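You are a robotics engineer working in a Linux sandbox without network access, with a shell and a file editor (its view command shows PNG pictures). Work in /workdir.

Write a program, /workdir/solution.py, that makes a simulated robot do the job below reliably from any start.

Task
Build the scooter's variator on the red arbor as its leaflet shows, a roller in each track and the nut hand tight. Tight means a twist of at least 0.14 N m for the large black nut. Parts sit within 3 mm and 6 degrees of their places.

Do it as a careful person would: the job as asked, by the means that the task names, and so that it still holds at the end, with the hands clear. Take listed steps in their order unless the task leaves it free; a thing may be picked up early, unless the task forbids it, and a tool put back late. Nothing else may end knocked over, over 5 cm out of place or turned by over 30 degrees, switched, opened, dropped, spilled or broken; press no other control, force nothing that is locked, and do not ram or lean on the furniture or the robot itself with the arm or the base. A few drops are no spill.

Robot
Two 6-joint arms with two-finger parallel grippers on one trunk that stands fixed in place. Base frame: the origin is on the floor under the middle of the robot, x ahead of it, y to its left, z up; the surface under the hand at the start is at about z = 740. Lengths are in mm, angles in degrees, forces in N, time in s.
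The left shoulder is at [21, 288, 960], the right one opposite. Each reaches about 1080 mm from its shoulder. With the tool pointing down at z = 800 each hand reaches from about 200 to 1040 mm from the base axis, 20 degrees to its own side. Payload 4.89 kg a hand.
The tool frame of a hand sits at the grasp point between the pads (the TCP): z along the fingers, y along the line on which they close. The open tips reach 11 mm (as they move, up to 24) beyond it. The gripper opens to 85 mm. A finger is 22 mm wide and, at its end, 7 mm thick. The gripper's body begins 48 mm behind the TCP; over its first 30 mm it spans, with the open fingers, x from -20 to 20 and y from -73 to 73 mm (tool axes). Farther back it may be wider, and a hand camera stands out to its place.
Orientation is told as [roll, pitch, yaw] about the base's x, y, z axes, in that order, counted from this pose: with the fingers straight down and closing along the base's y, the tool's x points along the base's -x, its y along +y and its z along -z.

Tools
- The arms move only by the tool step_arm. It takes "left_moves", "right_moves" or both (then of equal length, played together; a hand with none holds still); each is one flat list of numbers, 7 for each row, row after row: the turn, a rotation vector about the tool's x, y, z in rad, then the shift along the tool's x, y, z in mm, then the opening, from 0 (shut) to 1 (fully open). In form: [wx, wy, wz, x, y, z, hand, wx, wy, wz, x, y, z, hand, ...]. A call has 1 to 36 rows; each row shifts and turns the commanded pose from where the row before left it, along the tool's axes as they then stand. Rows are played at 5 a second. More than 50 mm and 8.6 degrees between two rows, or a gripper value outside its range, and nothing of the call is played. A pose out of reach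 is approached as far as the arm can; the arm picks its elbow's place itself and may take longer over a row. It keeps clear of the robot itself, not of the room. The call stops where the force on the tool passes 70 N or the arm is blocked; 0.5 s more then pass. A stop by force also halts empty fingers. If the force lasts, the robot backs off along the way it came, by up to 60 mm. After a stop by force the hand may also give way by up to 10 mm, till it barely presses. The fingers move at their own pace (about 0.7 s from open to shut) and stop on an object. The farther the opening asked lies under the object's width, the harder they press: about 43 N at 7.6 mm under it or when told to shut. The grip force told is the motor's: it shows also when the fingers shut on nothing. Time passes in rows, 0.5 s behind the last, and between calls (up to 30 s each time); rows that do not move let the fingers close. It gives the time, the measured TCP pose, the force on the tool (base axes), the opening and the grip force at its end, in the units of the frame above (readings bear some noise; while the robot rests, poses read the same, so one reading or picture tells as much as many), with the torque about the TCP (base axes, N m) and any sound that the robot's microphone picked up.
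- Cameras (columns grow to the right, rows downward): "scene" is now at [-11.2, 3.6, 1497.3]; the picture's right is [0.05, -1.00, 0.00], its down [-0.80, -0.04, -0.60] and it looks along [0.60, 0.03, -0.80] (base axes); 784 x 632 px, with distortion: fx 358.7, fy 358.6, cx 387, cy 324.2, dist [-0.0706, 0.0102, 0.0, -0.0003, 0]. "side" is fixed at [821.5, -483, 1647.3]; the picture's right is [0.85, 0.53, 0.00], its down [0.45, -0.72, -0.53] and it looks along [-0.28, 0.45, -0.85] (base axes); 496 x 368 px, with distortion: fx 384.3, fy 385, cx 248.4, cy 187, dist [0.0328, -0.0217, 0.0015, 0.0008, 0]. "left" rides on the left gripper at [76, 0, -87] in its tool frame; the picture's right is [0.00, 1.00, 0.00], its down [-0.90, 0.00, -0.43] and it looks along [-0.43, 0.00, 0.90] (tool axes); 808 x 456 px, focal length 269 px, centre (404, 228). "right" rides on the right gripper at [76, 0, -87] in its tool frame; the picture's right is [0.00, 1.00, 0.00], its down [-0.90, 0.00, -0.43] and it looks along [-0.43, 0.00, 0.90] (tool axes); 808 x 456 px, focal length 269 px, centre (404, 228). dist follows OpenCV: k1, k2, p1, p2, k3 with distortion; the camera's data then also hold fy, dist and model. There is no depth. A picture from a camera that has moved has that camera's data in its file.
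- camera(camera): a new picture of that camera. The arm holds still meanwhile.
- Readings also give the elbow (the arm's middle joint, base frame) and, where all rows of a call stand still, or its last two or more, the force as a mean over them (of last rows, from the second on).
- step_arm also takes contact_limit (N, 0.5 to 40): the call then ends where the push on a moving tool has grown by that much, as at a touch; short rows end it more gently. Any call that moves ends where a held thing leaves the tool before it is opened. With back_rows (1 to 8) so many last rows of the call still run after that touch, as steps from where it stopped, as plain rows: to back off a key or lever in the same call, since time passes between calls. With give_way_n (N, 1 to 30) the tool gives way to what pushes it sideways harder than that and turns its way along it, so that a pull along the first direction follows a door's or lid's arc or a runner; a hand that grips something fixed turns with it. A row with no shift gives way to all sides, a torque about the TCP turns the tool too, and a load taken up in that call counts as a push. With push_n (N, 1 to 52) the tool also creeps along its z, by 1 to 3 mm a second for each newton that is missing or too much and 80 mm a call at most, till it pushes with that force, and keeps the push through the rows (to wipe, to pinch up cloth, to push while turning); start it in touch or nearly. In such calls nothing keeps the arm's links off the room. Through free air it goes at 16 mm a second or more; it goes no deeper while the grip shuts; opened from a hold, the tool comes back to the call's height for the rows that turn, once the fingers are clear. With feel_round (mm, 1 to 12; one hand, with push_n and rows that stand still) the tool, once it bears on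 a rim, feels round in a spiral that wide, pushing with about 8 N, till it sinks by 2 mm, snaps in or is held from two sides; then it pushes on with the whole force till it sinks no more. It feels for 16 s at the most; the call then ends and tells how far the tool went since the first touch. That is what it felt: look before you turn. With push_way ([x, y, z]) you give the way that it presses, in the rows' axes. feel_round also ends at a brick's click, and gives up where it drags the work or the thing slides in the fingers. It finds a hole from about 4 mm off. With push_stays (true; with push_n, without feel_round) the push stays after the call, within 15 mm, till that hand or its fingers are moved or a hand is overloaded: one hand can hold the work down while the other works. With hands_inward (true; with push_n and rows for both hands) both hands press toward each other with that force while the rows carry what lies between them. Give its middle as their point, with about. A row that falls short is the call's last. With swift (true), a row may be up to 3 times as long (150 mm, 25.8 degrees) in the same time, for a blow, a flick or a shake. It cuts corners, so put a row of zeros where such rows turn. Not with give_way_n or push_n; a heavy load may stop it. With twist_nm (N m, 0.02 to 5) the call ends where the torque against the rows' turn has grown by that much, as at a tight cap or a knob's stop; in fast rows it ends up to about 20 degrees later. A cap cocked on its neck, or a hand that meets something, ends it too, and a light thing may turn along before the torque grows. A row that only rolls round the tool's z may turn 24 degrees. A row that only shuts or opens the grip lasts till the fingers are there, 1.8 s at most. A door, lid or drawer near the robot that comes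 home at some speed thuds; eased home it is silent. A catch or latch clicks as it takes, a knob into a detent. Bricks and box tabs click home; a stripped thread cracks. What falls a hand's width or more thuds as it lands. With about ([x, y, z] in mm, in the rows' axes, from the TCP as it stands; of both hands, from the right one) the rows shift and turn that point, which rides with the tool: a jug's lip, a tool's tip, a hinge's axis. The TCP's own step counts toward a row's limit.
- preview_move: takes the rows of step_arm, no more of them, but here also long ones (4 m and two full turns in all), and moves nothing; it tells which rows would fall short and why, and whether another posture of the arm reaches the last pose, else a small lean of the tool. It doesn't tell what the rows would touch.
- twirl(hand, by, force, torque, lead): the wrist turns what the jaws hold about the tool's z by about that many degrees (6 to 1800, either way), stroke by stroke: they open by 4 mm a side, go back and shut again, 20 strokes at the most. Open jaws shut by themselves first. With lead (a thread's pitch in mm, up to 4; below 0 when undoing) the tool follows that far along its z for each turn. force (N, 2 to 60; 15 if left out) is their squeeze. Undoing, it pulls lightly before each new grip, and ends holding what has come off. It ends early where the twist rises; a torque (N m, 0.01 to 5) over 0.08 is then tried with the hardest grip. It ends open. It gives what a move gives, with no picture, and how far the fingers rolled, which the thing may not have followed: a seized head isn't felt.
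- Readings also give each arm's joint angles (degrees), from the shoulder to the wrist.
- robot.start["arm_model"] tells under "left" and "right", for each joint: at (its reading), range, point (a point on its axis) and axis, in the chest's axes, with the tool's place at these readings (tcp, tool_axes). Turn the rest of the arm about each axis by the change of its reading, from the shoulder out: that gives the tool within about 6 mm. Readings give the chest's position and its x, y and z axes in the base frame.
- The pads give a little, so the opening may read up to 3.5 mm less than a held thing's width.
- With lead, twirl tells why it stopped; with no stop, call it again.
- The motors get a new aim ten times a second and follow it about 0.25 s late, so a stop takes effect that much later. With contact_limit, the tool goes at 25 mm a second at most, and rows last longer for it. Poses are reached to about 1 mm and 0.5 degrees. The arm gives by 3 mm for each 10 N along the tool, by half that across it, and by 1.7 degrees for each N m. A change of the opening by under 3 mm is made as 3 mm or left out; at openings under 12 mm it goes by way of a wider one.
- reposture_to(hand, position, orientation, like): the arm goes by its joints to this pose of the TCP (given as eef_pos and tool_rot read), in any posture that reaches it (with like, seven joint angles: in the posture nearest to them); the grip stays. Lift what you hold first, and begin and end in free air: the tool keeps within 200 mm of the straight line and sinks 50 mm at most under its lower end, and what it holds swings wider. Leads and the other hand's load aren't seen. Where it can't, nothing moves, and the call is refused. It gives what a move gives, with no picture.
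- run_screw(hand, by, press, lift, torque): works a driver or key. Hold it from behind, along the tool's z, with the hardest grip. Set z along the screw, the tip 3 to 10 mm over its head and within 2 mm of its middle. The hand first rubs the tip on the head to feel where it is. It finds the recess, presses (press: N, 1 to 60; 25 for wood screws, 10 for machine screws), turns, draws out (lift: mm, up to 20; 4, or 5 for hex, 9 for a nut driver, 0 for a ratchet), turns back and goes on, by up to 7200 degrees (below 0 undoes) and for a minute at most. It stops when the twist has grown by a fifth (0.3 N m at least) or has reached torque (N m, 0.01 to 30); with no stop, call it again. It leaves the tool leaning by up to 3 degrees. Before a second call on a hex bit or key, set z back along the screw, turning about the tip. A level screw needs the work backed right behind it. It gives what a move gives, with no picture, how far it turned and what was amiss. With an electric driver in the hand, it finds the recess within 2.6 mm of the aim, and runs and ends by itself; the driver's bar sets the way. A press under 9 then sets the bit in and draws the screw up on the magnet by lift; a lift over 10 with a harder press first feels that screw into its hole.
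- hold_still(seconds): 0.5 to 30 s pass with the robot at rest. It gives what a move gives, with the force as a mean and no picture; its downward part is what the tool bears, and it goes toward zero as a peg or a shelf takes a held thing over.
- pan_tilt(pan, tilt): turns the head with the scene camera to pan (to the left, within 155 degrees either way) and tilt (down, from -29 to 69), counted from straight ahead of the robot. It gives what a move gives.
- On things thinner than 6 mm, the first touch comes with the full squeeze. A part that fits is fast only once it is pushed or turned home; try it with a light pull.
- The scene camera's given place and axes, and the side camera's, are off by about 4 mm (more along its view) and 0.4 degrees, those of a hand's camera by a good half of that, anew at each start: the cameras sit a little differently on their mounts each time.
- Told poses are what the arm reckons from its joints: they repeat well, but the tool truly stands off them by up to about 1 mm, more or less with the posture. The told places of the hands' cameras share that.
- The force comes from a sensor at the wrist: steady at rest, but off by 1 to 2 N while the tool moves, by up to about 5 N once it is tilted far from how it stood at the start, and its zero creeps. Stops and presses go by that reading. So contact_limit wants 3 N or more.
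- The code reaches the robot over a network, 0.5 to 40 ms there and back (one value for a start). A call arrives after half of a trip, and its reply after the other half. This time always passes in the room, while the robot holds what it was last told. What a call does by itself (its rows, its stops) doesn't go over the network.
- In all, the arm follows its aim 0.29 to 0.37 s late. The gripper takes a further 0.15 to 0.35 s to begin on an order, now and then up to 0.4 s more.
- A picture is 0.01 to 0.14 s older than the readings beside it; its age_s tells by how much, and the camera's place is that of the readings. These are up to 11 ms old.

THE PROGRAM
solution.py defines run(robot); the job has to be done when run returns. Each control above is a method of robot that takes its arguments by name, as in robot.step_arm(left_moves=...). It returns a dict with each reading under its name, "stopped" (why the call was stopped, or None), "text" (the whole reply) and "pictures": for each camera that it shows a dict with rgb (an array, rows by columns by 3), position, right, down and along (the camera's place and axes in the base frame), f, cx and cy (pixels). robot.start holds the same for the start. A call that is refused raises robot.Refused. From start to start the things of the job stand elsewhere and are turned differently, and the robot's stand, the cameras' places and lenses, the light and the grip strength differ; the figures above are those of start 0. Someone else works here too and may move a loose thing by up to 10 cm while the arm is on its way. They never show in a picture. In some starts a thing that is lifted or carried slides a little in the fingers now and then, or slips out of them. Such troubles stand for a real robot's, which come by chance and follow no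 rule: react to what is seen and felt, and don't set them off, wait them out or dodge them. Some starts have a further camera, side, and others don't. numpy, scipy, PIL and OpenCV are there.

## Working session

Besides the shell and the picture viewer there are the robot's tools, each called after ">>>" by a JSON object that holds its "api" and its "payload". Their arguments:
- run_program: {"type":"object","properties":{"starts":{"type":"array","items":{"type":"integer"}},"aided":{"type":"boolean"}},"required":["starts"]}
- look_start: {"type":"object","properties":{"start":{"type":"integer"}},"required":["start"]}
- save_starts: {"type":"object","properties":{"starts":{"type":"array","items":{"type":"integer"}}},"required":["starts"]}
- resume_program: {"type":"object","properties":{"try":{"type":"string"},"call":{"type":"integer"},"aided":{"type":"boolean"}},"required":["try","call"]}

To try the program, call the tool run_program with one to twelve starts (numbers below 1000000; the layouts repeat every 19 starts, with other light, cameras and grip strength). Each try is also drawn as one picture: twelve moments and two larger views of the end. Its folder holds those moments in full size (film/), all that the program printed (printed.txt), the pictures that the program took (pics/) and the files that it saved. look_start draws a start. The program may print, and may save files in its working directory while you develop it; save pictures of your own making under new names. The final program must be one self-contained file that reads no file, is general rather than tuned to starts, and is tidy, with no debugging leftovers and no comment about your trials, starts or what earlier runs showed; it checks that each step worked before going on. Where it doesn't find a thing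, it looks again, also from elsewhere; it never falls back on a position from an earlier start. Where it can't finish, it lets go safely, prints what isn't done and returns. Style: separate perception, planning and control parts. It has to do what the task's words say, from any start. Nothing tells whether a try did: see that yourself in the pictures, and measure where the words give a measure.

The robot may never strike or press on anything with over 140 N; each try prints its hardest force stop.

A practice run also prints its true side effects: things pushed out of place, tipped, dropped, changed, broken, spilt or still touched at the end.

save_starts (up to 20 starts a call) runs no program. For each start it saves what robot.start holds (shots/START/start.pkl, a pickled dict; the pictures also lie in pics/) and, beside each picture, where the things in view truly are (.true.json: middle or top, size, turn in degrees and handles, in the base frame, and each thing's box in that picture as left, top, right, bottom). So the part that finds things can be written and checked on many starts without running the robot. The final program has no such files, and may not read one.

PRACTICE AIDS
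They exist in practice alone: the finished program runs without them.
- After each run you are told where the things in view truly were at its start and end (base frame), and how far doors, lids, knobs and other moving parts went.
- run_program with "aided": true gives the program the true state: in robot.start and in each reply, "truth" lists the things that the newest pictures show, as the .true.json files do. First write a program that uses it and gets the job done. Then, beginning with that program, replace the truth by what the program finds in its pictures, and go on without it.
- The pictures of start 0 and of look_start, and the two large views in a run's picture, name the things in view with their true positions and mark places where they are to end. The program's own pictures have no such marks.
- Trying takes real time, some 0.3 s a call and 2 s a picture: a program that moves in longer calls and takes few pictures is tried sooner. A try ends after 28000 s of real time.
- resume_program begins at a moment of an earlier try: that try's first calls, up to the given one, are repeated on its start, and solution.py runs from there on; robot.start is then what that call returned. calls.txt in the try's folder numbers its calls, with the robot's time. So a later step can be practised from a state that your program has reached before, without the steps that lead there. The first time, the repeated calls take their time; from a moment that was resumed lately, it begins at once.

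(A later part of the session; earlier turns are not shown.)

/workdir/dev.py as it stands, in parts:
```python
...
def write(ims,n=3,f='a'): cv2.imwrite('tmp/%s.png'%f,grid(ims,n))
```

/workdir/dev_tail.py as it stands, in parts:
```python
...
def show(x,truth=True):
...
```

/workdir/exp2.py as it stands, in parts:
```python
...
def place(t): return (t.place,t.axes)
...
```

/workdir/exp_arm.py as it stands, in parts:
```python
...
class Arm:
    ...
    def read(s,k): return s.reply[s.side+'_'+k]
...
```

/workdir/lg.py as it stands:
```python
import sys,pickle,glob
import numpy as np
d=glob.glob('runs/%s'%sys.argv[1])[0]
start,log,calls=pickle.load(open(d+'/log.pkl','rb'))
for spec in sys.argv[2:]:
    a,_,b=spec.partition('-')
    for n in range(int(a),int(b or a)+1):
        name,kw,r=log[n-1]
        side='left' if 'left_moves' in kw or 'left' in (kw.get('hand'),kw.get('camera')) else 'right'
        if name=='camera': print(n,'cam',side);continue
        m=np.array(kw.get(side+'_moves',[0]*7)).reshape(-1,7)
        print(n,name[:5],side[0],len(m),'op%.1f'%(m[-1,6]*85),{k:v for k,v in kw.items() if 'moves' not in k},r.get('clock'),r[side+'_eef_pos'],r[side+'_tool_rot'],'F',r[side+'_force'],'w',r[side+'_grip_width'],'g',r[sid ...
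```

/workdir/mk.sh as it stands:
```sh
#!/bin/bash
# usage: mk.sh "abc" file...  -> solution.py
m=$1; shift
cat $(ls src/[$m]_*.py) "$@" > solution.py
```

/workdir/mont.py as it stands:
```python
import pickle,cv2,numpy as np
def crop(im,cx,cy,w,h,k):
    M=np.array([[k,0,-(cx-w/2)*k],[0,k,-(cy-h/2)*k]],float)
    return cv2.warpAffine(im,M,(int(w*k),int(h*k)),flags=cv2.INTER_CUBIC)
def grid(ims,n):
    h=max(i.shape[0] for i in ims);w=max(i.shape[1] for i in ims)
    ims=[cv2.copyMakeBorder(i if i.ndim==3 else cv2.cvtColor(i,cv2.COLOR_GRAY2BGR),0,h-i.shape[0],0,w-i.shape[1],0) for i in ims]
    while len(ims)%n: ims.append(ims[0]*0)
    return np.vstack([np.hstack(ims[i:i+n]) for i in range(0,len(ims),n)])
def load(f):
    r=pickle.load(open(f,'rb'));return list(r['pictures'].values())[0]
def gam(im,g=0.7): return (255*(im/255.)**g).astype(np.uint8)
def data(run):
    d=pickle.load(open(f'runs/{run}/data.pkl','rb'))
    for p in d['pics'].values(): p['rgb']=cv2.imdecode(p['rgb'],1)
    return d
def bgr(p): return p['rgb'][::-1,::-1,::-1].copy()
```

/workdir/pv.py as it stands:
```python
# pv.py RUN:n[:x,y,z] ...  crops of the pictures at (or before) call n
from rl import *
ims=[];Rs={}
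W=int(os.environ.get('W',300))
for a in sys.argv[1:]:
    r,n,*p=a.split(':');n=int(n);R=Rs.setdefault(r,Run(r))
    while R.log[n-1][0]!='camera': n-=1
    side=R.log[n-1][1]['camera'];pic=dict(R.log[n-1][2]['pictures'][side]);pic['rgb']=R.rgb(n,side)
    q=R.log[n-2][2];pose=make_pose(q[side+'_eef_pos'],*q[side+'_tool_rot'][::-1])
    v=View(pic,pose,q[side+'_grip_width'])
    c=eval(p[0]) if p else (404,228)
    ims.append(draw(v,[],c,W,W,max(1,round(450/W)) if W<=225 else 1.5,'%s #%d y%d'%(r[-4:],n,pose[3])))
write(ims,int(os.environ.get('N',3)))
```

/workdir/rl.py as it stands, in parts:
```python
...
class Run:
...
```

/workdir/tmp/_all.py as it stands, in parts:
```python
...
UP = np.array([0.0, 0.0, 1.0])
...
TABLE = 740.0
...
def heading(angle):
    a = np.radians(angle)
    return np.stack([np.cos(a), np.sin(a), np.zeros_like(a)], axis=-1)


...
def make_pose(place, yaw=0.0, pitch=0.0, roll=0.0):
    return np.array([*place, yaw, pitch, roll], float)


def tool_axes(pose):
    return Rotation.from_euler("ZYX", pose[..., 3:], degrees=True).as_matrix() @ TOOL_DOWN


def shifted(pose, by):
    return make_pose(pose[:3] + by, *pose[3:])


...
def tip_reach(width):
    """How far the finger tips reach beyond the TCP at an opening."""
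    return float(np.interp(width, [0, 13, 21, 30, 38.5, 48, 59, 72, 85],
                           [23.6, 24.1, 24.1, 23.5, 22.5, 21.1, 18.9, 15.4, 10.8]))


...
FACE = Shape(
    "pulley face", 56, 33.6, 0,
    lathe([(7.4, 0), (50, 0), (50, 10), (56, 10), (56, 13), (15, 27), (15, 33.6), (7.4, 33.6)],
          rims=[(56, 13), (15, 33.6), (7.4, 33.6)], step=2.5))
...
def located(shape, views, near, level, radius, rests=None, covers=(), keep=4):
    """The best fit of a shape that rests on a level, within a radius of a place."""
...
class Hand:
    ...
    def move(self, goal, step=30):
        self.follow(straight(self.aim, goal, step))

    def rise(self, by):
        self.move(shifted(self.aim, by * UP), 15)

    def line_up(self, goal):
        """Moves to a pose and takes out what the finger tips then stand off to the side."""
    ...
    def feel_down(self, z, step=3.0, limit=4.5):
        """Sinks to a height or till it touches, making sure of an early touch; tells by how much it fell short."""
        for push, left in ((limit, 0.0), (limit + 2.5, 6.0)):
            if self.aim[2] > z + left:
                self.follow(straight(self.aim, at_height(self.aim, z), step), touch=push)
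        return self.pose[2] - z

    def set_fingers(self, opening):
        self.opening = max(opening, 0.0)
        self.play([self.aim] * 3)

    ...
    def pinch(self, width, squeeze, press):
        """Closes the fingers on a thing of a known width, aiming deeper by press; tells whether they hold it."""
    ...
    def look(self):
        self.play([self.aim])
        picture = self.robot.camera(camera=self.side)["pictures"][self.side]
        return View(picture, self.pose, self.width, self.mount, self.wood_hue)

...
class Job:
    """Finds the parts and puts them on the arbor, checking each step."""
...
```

View /workdir/tmp/a.png

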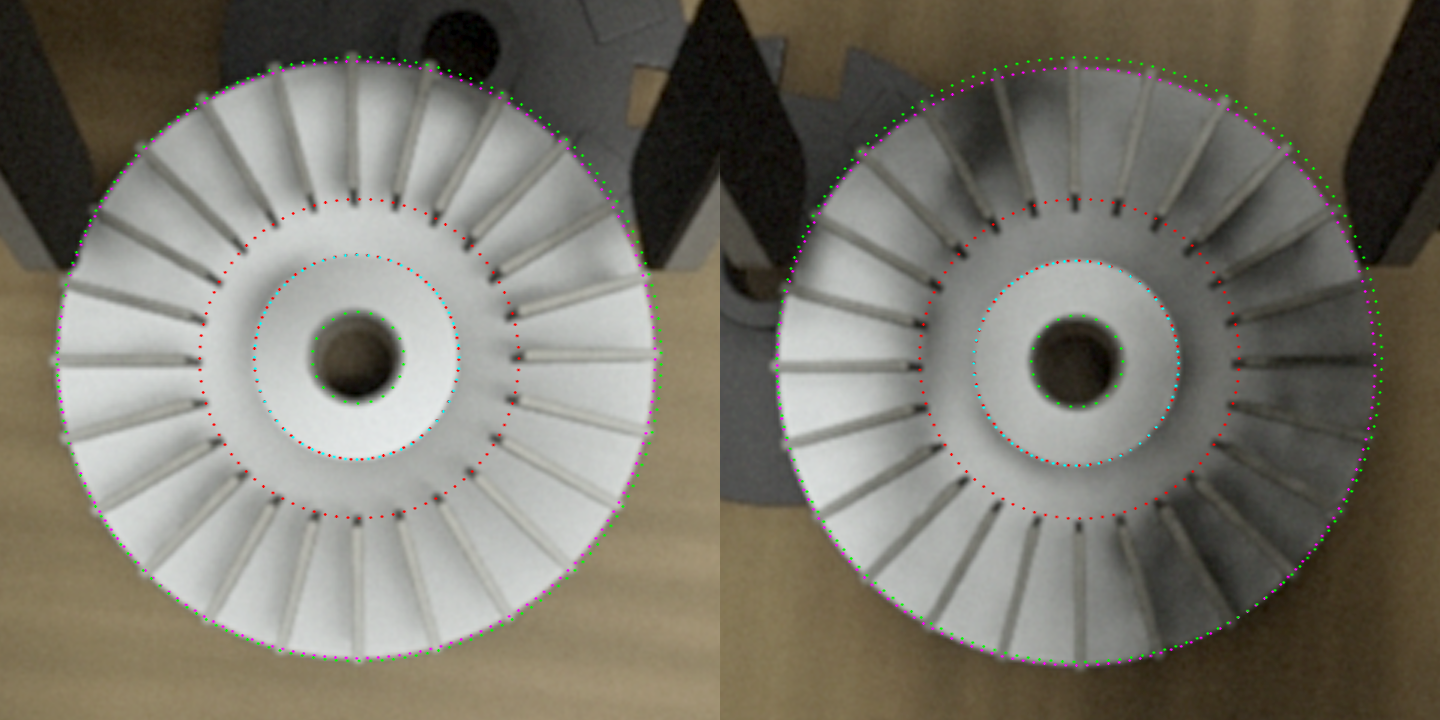

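```bash
cd /workdir && cat x_short.py; cat > x_flip.py <<'E'

# ---- development only: turning experiment
def _run(robot):
    job=Job(robot);h=job.hands['left'];job.hand=h
    h.mount=np.array(MOUNT)
    def st(t): print(t,h.pose.round(1).tolist(),h.reply['left_force'],'w',h.width,'g',h.reply['left_grip_force'])
    c=np.array([658.2,257.3,773.6])
    vs=[]
    for yaw in(-90,60):
        h.move(make_pose(c+60*UP,yaw));vs.append(h.look())
    t=located(FACE,vs,c,TABLE+10,12);print(show(t));c[:2]=t.place[:2]
    def pose(yaw,pitch,w,depth):
        p=make_pose(c,yaw,pitch);corner=tool_axes(p)@[11,0,tip_reach(w)]
        return shifted(p,-corner-depth*UP)
    for yaw,w in((180-30,76),(180-37.5,76),(180-30,44),(180-30,40)):
        yaw-=120
        h.opening=w;h.move(shifted(pose(yaw,-35,w,0),25*UP));h.set_fingers(w);h.line_up(shifted(pose(yaw,-35,w,0),4*UP))
        print(yaw,w,'depth',round(10-h.feel_down(pose(yaw,-35,w,10)[2],1.5,3.5),1));st('');h.look()
        if w!=40: h.rise(30)
    print(h.pinch(36,8,0));st('pinch');h.look()
    h.rise(90);st('up');h.look()
    q=h.aim.copy();q[:2]=[500,250];q[3]=0;q[4]=75;h.move(q);st('turned');h.look()
    print(h.feel_down(TABLE+50,2,3.5));st('down')
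    h.set_fingers(40);st('open');h.look()
    h.move(shifted(h.aim,-110*heading(0)+20*UP),6);st('back');h.look()
    h.move(make_pose([500,250,880]));h.look()
E
grep find_fixtures runs/034_start103/trace.txt | sed 's/.*\]\[\[/[[/'
```

```text
KINDS={s:0 for s in KINDS};KINDS[SHIM]=1
def build(self):
    self.park();self.hand=self.hands['left'];self.find_fixtures()
    for shape in (FACE,SHIM): self.do_step(shape)
Job.build=build
Job.undone=lambda self:[] if self.stack.parts[SHIM] else ['SHIM']
[[0.4, 0.2, -3.8, 0.1, -0.2, -0.1] [-1.3, -1.9, -1.6, 0.1, -0.1, 0.0]]
```

```bash
cd /workdir && python3 - <<'E'
from rl import *
R=Run('034_start103')
print([(t['name'][-5:],t['centre']) for t in R.start['truth']])
E
sed -i 's/np.array(MOUNT)/np.array([0.4, 0.2, -3.8, 0.1, -0.2, -0.1])/; s/q\[:2\]=\[500,250\]/q[:2]=[460,225]/; s/-110\*heading(0)+20\*UP/80*heading(0)+20*UP/; s/\[500,250,880\]/[500,225,880]/' x_flip.py; ./mk.sh a-g dev_tail.py x_flip.py
```

```text
[(' face', [557.0, 226.0, 757.0]), ('r cup', [604.0, 403.0, 760.0]), ('plate', [720.0, 236.0, 746.0]), (' gear', [775.0, 116.0, 745.0]), (' shim', [674.0, -74.0, 760.0]), ('leeve', [692.0, -281.0, 751.0]), ('asher', [683.0, -176.0, 760.0]), ('eight', [498.0, -95.0, 759.0]), ('eight', [504.0, -165.0, 759.0]), ('eight', [510.0, -234.0, 759.0]), ('eight', [547.0, -90.0, 759.0]), ('eight', [554.0, -160.0, 759.0]), ('eight', [560.0, -230.0, 759.0]), ('piece', [680.0, 92.0, 759.0]), ('piece', [489.0, -125.0, 759.0]), ('piece', [755.0, 38.0, 749.0])]
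```

>>> {"api": "resume_program", "payload": {"try": "034_start103", "call": 293, "aided": true}}

```text
start 103: the program ran to its end; ended at 554 s after 44 calls; force stops 0; side effects: va fan does not stay where it was left; picture: runs/037_start103/film.png
truly, at the start (base frame, mm): vaned pulley face middle [557.0, 226.0, 757.0], turned 11.0 degrees; ribbed roller cup middle [604.0, 403.0, 760.0], turned 159.0 degrees; notched ramp plate middle [720.0, 236.0, 746.0], turned -9.0 degrees; starter gear middle [775.0, 116.0, 745.0], turned -180.0 degrees; wide copper shim middle [674.0, -74.0, 760.0], turned -85.0 degrees; steel drive sleeve middle [692.0, -281.0, 751.0], turned 6.0 degrees; gold washer middle [683.0, -176.0, 760.0], turned -85.0 degrees; blue roller weight middle [498.0, -95.0, 759.0], turned 5.0 degrees; blue roller weight middle [504.0, -165.0, 759.0], turned 5.0 degrees; blue roller weight middle [510.0, -234.0, 759.0], turned 5.0 degrees; blue roller weight middle [547.0, -90.0, 759.0], turned 5.0 degrees; blue roller weight middle [554.0, -160.0, 759.0], turned 5.0 degrees; blue roller weight middle [560.0, -230.0, 759.0], turned 5.0 degrees; cream slide piece middle [680.0, 92.0, 759.0], turned -119.0 degrees; cream slide piece middle [489.0, -125.0, 759.0], turned -175.0 degrees; cream slide piece middle [755.0, 38.0, 749.0], turned 133.0 degrees
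truly, at the end (base frame, mm): vaned pulley face middle [449.0, 209.0, 736.0], turned -97.0 degrees; ribbed roller cup middle [604.0, 403.0, 760.0], turned 159.0 degrees; notched ramp plate middle [722.0, 236.0, 746.0], turned -9.0 degrees; starter gear middle [775.0, 116.0, 745.0], turned -180.0 degrees; wide copper shim middle [674.0, -74.0, 760.0], turned -85.0 degrees; steel drive sleeve middle [692.0, -281.0, 751.0], turned 6.0 degrees; gold washer middle [683.0, -176.0, 760.0], turned -85.0 degrees; blue roller weight middle [498.0, -95.0, 759.0], turned 5.0 degrees; blue roller weight middle [504.0, -165.0, 759.0], turned 5.0 degrees; blue roller weight middle [510.0, -234.0, 759.0], turned 5.0 degrees; blue roller weight middle [547.0, -90.0, 759.0], turned 5.0 degrees; blue roller weight middle [554.0, -160.0, 759.0], turned 5.0 degrees; blue roller weight middle [560.0, -230.0, 759.0], turned 5.0 degrees; cream slide piece middle [475.0, 122.0, 749.0], turned -19.0 degrees; cream slide piece middle [489.0, -125.0, 759.0], turned -175.0 degrees; cream slide piece middle [495.0, 39.0, 749.0], turned 124.0 degrees
<face [658.2, 257.4, 767.1] y-4.1 l0.2 s0.51>
30 76 depth 0.1
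 [659.3, 258.1, 791.3, 30.1, -34.8, 0.3] [1.4, 2.3, 1.5] w 76.0 g 0.5
22.5 76 depth -0.1
 [659.0, 258.0, 791.5, 22.3, -35.1, 0.2] [1.3, 1.7, 0.6] w 76.0 g 0.5
30 44 depth 7.1
 [655.2, 255.9, 790.6, 29.8, -35.2, 0.2] [0.9, 1.8, 0.1] w 44.0 g 0.1
30 40 depth 7.4
 [654.6, 255.4, 790.8, 29.8, -35.1, 0.2] [1.6, 2.1, 0.3] w 40.0 g 0.0
True
pinch [654.8, 255.4, 790.9, 29.8, -35.1, 0.3] [1.7, 1.6, -0.3] w 33.2 g 30.9
up [654.0, 255.8, 880.5, 29.8, -35.1, 0.3] [1.0, 2.0, -1.7] w 33.2 g 30.9
le "solution.py", line 1691, in follow
    raise Fall("a part has slipped out of the fingers")
<run_path>.Fall: a part has slipped out of the fingers

calls 44 real 60 cpu 0 {'ste': 54, 'cam': 5} setbacks 1
```

```bash
cd /workdir && cat runs/037_start103/trace.txt | tail -22 | cut -c1-200 | head -8; python3 lg.py 037_start103 36-44 | cut -c1-220; W=330 python3 pv.py 037_start103:36 037_start103:39 037_start103:42
```

```text
#12   feel_down [781.4] -> 9.9 [659.3, 258.1, 791.3, 30.1, -34.8, 0.3] F[1.4, 2.3, 1.5] w76.0
#20   feel_down [781.4] -> 10.1 [659.0, 258.0, 791.5, 22.3, -35.1, 0.2] F[1.3, 1.7, 0.6] w76.0
#27   feel_down [787.7] -> 2.9 [655.2, 255.9, 790.6, 29.8, -35.2, 0.2] F[0.9, 1.8, 0.1] w44.0
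#34   feel_down [788.2] -> 2.6 [654.6, 255.4, 790.8, 29.8, -35.1, 0.2] F[1.6, 2.1, 0.3] w40.0
#37   pinch [36] -> True 
#43   STOP stopped in row 14 (left hand): the held thing left the tool; the commanded pose is now the measured one
#44 SETBACK a part has slipped out of the fingers
#44 Traceback (most recent call last):
36 cam left
37 step_ l 3 op28.0 {} 545.1 [654.8, 255.4, 790.9] [0.3, -35.1, 29.8] F [1.7, 1.6, -0.3] w 33.2 g 30.9  
38 step_ l 1 op28.0 {} 546.0 [654.8, 255.4, 790.9] [0.3, -35.1, 29.8] F [1.7, 1.8, 0.0] w 33.2 g 31.1  
39 cam left
40 step_ l 6 op28.0 {} 548.0 [654.0, 255.8, 880.5] [0.3, -35.1, 29.8] F [1.0, 2.0, -1.7] w 33.2 g 30.9  
41 step_ l 1 op28.0 {} 548.9 [654.1, 255.7, 880.6] [0.3, -35.1, 29.8] F [0.9, 1.8, -1.8] w 33.2 g 31.0  
42 cam left
43 step_ l 18 op28.0 {} 552.4 [504.8, 232.0, 880.8] [0.1, 49.6, 7.2] F [-1.4, -2.4, 1.1] w 28.4 g 0.0 stopped in row 14 (left hand): the held thing left the tool; the commanded pose is now the 
44 step_ l 3 op28.0 {} 553.7 [504.9, 231.9, 880.8] [0.1, 49.7, 7.2] F [-1.3, -1.9, 1.1] w 28.4 g 0.0  
```

View /workdir/tmp/a.png

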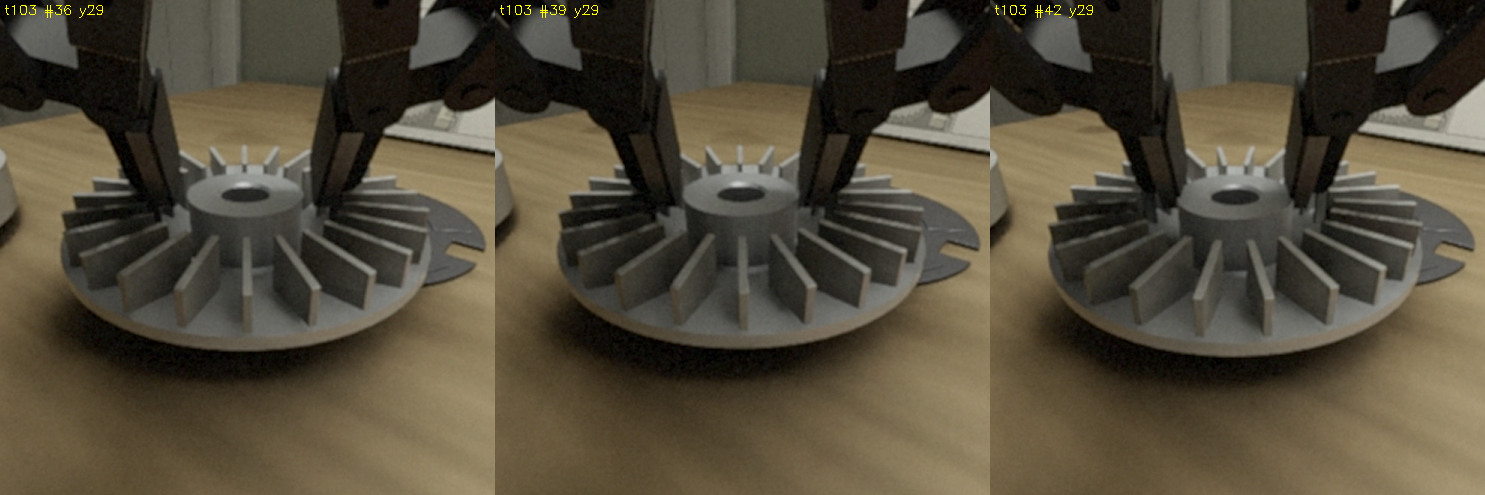

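```bash
cd /workdir && grep -h check_hold runs/0{27,28,34,35,36}_*/trace.txt | sed 's/.*-> \[\([0-9.]*\) \([0-9.]*\)\] <\([a-z]*\).*/\3 \1 \2/' | awk '$2>1.2||$3>3{a[$1]=a[$1]" "$2"/"$3} {n[$1]++} END{for(k in n)print k,n[k],":",a[k]}'
python3 - <<'E'
t=open('x_flip.py').read()
t=t.replace("((180-30,76),(180-37.5,76),(180-30,44),(180-30,40))","((180-30,42),)").replace("if w!=40: h.rise(30)","pass")
t=t.replace("h.pinch(36,8,0)","h.pinch(35,12,1)").replace("h.rise(90)","h.rise(45)")
t=t.replace("q=h.aim.copy();q[:2]=[460,225];q[3]=0;q[4]=75;h.move(q);st('turned');h.look()","""q=h.aim.copy();q[:2]=[460,225];q[3]=0;h.move(q)
    for p in(0,25,50,75):
        q[4]=p;h.move(q.copy());st('turned');h.look()""")
open('x_flip.py','w').write(t)
E
./mk.sh a-g dev_tail.py x_flip.py
```

```text
nut 36 :  4.5/1.0
washer 35 :  2.1/0.2 2.6/0.3
plate 36 : 
gear 35 : 
roller 226 : 
shim 44 :  1.7/0.3
cup 38 : 
piece 107 :  2.1/0.6
sleeve 38 :  2.4/1.9
face 47 :  2.5/0.4
```

>>> {"api": "resume_program", "payload": {"try": "034_start103", "call": 293, "aided": true}}

```text
start 103: the program ran to its end; ended at 553 s after 44 calls; force stops 0; side effects: none; picture: runs/038_start103/film.png
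truly, at the start (base frame, mm): vaned pulley face middle [557.0, 226.0, 757.0], turned 11.0 degrees; ribbed roller cup middle [604.0, 403.0, 760.0], turned 159.0 degrees; notched ramp plate middle [720.0, 236.0, 746.0], turned -9.0 degrees; starter gear middle [775.0, 116.0, 745.0], turned -180.0 degrees; wide copper shim middle [674.0, -74.0, 760.0], turned -85.0 degrees; steel drive sleeve middle [692.0, -281.0, 751.0], turned 6.0 degrees; gold washer middle [683.0, -176.0, 760.0], turned -85.0 degrees; blue roller weight middle [498.0, -95.0, 759.0], turned 5.0 degrees; blue roller weight middle [504.0, -165.0, 759.0], turned 5.0 degrees; blue roller weight middle [510.0, -234.0, 759.0], turned 5.0 degrees; blue roller weight middle [547.0, -90.0, 759.0], turned 5.0 degrees; blue roller weight middle [554.0, -160.0, 759.0], turned 5.0 degrees; blue roller weight middle [560.0, -230.0, 759.0], turned 5.0 degrees; cream slide piece middle [680.0, 92.0, 759.0], turned -119.0 degrees; cream slide piece middle [489.0, -125.0, 759.0], turned -175.0 degrees; cream slide piece middle [755.0, 38.0, 749.0], turned 133.0 degrees
truly, at the end (base frame, mm): vaned pulley face middle [455.0, 223.0, 724.0], turned -96.0 degrees; ribbed roller cup middle [604.0, 403.0, 760.0], turned 159.0 degrees; notched ramp plate middle [722.0, 236.0, 746.0], turned -9.0 degrees; starter gear middle [775.0, 116.0, 745.0], turned -180.0 degrees; wide copper shim middle [674.0, -74.0, 760.0], turned -85.0 degrees; steel drive sleeve middle [692.0, -281.0, 751.0], turned 6.0 degrees; gold washer middle [683.0, -176.0, 760.0], turned -85.0 degrees; blue roller weight middle [498.0, -95.0, 759.0], turned 5.0 degrees; blue roller weight middle [504.0, -165.0, 759.0], turned 5.0 degrees; blue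 roller weight middle [510.0, -234.0, 759.0], turned 5.0 degrees; blue roller weight middle [547.0, -90.0, 759.0], turned 5.0 degrees; blue roller weight middle [554.0, -160.0, 759.0], turned 5.0 degrees; blue roller weight middle [560.0, -230.0, 759.0], turned 5.0 degrees; cream slide piece middle [475.0, 122.0, 749.0], turned -19.0 degrees; cream slide piece middle [489.0, -125.0, 759.0], turned -175.0 degrees; cream slide piece middle [495.0, 39.0, 749.0], turned 124.0 degrees
<face [658.4, 257.4, 767.0] y-2.2 l0.3 s0.50>
30 42 depth 6.8
 [655.6, 254.9, 791.1, 30.0, -35.2, 0.2] [1.3, 2.0, 1.0] w 42.0 g 0.1
True
pinch [655.3, 254.7, 790.6, 30.1, -35.0, 0.1] [1.2, 3.2, 2.4] w 33.2 g 43.1
up [655.4, 254.6, 834.8, 30.1, -34.9, 0.0] [1.9, 2.0, -1.8] w 33.2 g 42.6
turned [459.9, 224.4, 835.0, -0.1, -0.1, 0.1] [-0.3, 0.3, -1.7] w 33.2 g 43.2
turned [460.4, 224.1, 835.5, 0.2, 25.2, 0.2] [-1.1, -0.6, -1.9] w 33.2 g 42.9
turned [460.1, 223.9, 835.2, 0.4, 50.1, 0.6] [0.3, -2.5, -1.1] w 33.2 g 43.2
turned [460.6, 223.7, 835.0, 0.8, 75.3, 0.4] [-1.8, -3.6, -2.0] w 33.2 g 43.5
-0.20000000000004547
down [460.1, 224.3, 789.8, 0.9, 75.2, 0.5] [-1.0, -2.7, -2.3] w 33.2 g 42.5
open [460.2, 224.2, 789.7, 0.9, 75.2, 0.6] [-0.1, -3.0, -0.3] w 39.6 g 0.1
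back [540.3, 224.3, 809.3, 0.8, 75.1, 0.5] [-1.3, -3.0, -1.6] w 39.6 g 0.0
calls 44 real 66 cpu 1 {'ste': 57, 'cam': 9} setbacks 0
```

```bash
cd /workdir && ls runs/038_start103/pics | grep png | tr '\n' ' '; cat > mp.py <<'E'
# mp.py RUN k  -> last k pictures
import sys,glob,cv2,numpy as np
from mont import *
fs=sorted(glob.glob('runs/%s/pics/*.png'%sys.argv[1]),key=lambda f:int(f.split('/')[-1].split('_')[0]))[-int(sys.argv[2]):]
cv2.imwrite('tmp/a.png',grid([gam(cv2.imread(f)[::-1,::-1][20:400,204:604].copy(),0.7) for f in fs],4))
E
python3 mp.py 038_start103 8
```

```text
335_left.png 338_left.png 341_left.png 349_left.png 353_left.png 356_left.png 361_left.png 364_left.png 367_left.png 370_left.png 374_left.png 377_left.png 380_left.png 
```

View /workdir/tmp/a.png

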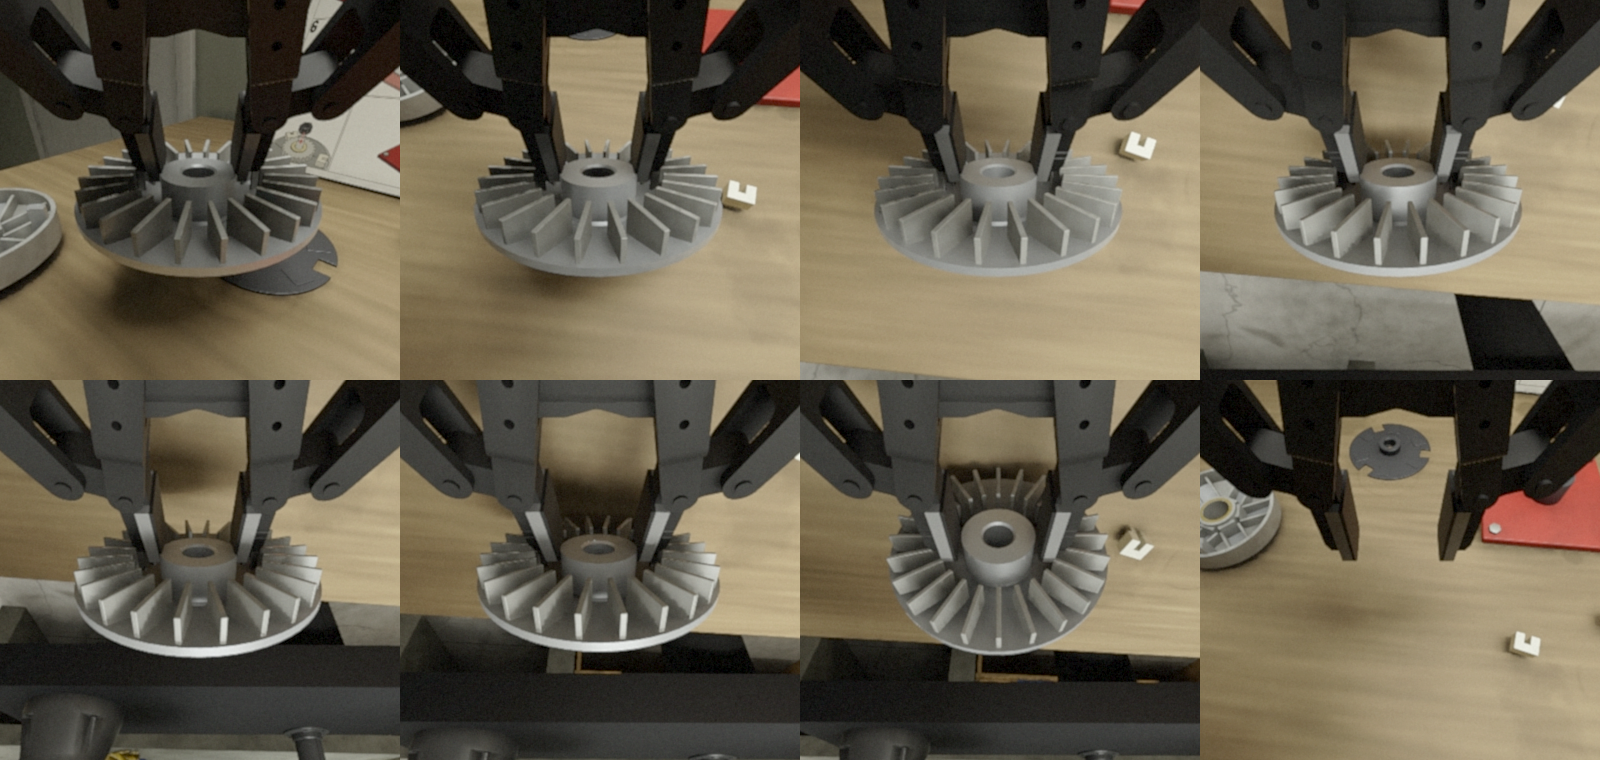

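```bash
cd /workdir && python3 - <<'E'
t=open('x_flip.py').read()
t=t.replace("""    for p in(0,25,50,75):""","""    for p in(75,):""").replace("TABLE+50","TABLE+42")
t=t[:t.index("    h.move(shifted(h.aim,80")]+"""    c0=h.aim[:3]+tool_axes(h.aim)@[11,0,22.4]
    def at(back,down,pitch):
        p=make_pose(c0+back*heading(0)-down*UP,0,pitch);return shifted(p,-tool_axes(p)@[11,0,22.4])
    for a in((13,7,30),(40,20,30),(65,30,30),(90,40,30),(110,40,30)):
        h.move(at(*a),6);st('back');h.look()
    h.move(make_pose([500,225,840]));h.look()
"""
open('x_flip.py','w').write(t)
E
./mk.sh a-g dev_tail.py x_flip.py
```

```text
(no output)
```

>>> {"api": "resume_program", "payload": {"try": "034_start103", "call": 293, "aided": true}}

```text
start 103: the program ran to its end; ended at 553 s after 46 calls; force stops 0; side effects: none; picture: runs/039_start103/film.png
truly, at the start (base frame, mm): vaned pulley face middle [557.0, 226.0, 757.0], turned 11.0 degrees; ribbed roller cup middle [604.0, 403.0, 760.0], turned 159.0 degrees; notched ramp plate middle [720.0, 236.0, 746.0], turned -9.0 degrees; starter gear middle [775.0, 116.0, 745.0], turned -180.0 degrees; wide copper shim middle [674.0, -74.0, 760.0], turned -85.0 degrees; steel drive sleeve middle [692.0, -281.0, 751.0], turned 6.0 degrees; gold washer middle [683.0, -176.0, 760.0], turned -85.0 degrees; blue roller weight middle [498.0, -95.0, 759.0], turned 5.0 degrees; blue roller weight middle [504.0, -165.0, 759.0], turned 5.0 degrees; blue roller weight middle [510.0, -234.0, 759.0], turned 5.0 degrees; blue roller weight middle [547.0, -90.0, 759.0], turned 5.0 degrees; blue roller weight middle [554.0, -160.0, 759.0], turned 5.0 degrees; blue roller weight middle [560.0, -230.0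, 759.0], turned 5.0 degrees; cream slide piece middle [680.0, 92.0, 759.0], turned -119.0 degrees; cream slide piece middle [489.0, -125.0, 759.0], turned -175.0 degrees; cream slide piece middle [755.0, 38.0, 749.0], turned 133.0 degrees
truly, at the end (base frame, mm): vaned pulley face middle [448.0, 224.0, 757.0], turned -75.0 degrees; ribbed roller cup middle [604.0, 403.0, 760.0], turned 159.0 degrees; notched ramp plate middle [722.0, 236.0, 746.0], turned -9.0 degrees; starter gear middle [775.0, 116.0, 745.0], turned -180.0 degrees; wide copper shim middle [674.0, -74.0, 760.0], turned -85.0 degrees; steel drive sleeve middle [692.0, -281.0, 751.0], turned 6.0 degrees; gold washer middle [683.0, -176.0, 760.0], turned -85.0 degrees; blue roller weight middle [498.0, -95.0, 759.0], turned 5.0 degrees; blue roller weight middle [504.0, -165.0, 759.0], turned 5.0 degrees; blue roller weight middle [510.0, -234.0, 759.0], turned 5.0 degrees; blue roller weight middle [547.0, -90.0, 759.0], turned 5.0 degrees; blue roller weight middle [554.0, -160.0, 759.0], turned 5.0 degrees; blue roller weight middle [560.0, -230.0, 759.0], turned 5.0 degrees; cream slide piece middle [475.0, 122.0, 749.0], turned -19.0 degrees; cream slide piece middle [489.0, -125.0, 759.0], turned -175.0 degrees; cream slide piece middle [495.0, 39.0, 749.0], turned 124.0 degrees
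<face [658.4, 257.4, 767.0] y3.2 l0.3 s0.51>
30 42 depth 7.1
 [654.6, 255.0, 790.8, 30.1, -34.9, 0.3] [1.0, 1.5, 0.3] w 42.0 g 0.0
True
pinch [654.6, 254.8, 790.5, 30.2, -35.1, 0.1] [1.3, 1.2, 2.1] w 33.2 g 43.4
up [654.6, 254.9, 834.8, 30.1, -34.9, 0.2] [0.3, 1.9, -3.0] w 33.2 g 43.8
turned [459.8, 223.7, 834.6, 0.3, 75.1, 0.3] [-1.0, -3.4, -2.4] w 33.2 g 44.1
5.399999999999977
down [459.7, 223.6, 787.4, 0.5, 75.1, 0.5] [-1.5, -3.8, 0.2] w 33.2 g 44.2
open [459.4, 224.4, 787.1, 0.4, 75.1, 0.5] [-0.8, -3.5, -1.0] w 39.6 g 0.0
back [468.7, 224.1, 799.2, 0.4, 30.0, 0.3] [-1.5, -1.3, -0.5] w 39.6 g 0.0
back [495.9, 223.9, 785.6, 0.4, 30.1, 0.3] [-0.9, -0.7, -0.2] w 39.6 g 0.0
back [520.6, 224.5, 776.6, 0.3, 30.0, 0.3] [0.1, -1.1, 0.1] w 39.6 g 0.1
back [545.5, 224.3, 766.7, 0.3, 30.0, 0.3] [-1.5, -1.5, 0.0] w 39.6 g 0.0
back [565.9, 224.0, 766.7, 0.3, 30.0, 0.3] [-1.8, -1.1, 0.7] w 39.6 g 0.2
calls 46 real 66 cpu 0 {'ste': 57, 'cam': 8} setbacks 0
```

```bash
cd /workdir && python3 mp.py 039_start103 8
```

```text
(no output)
```

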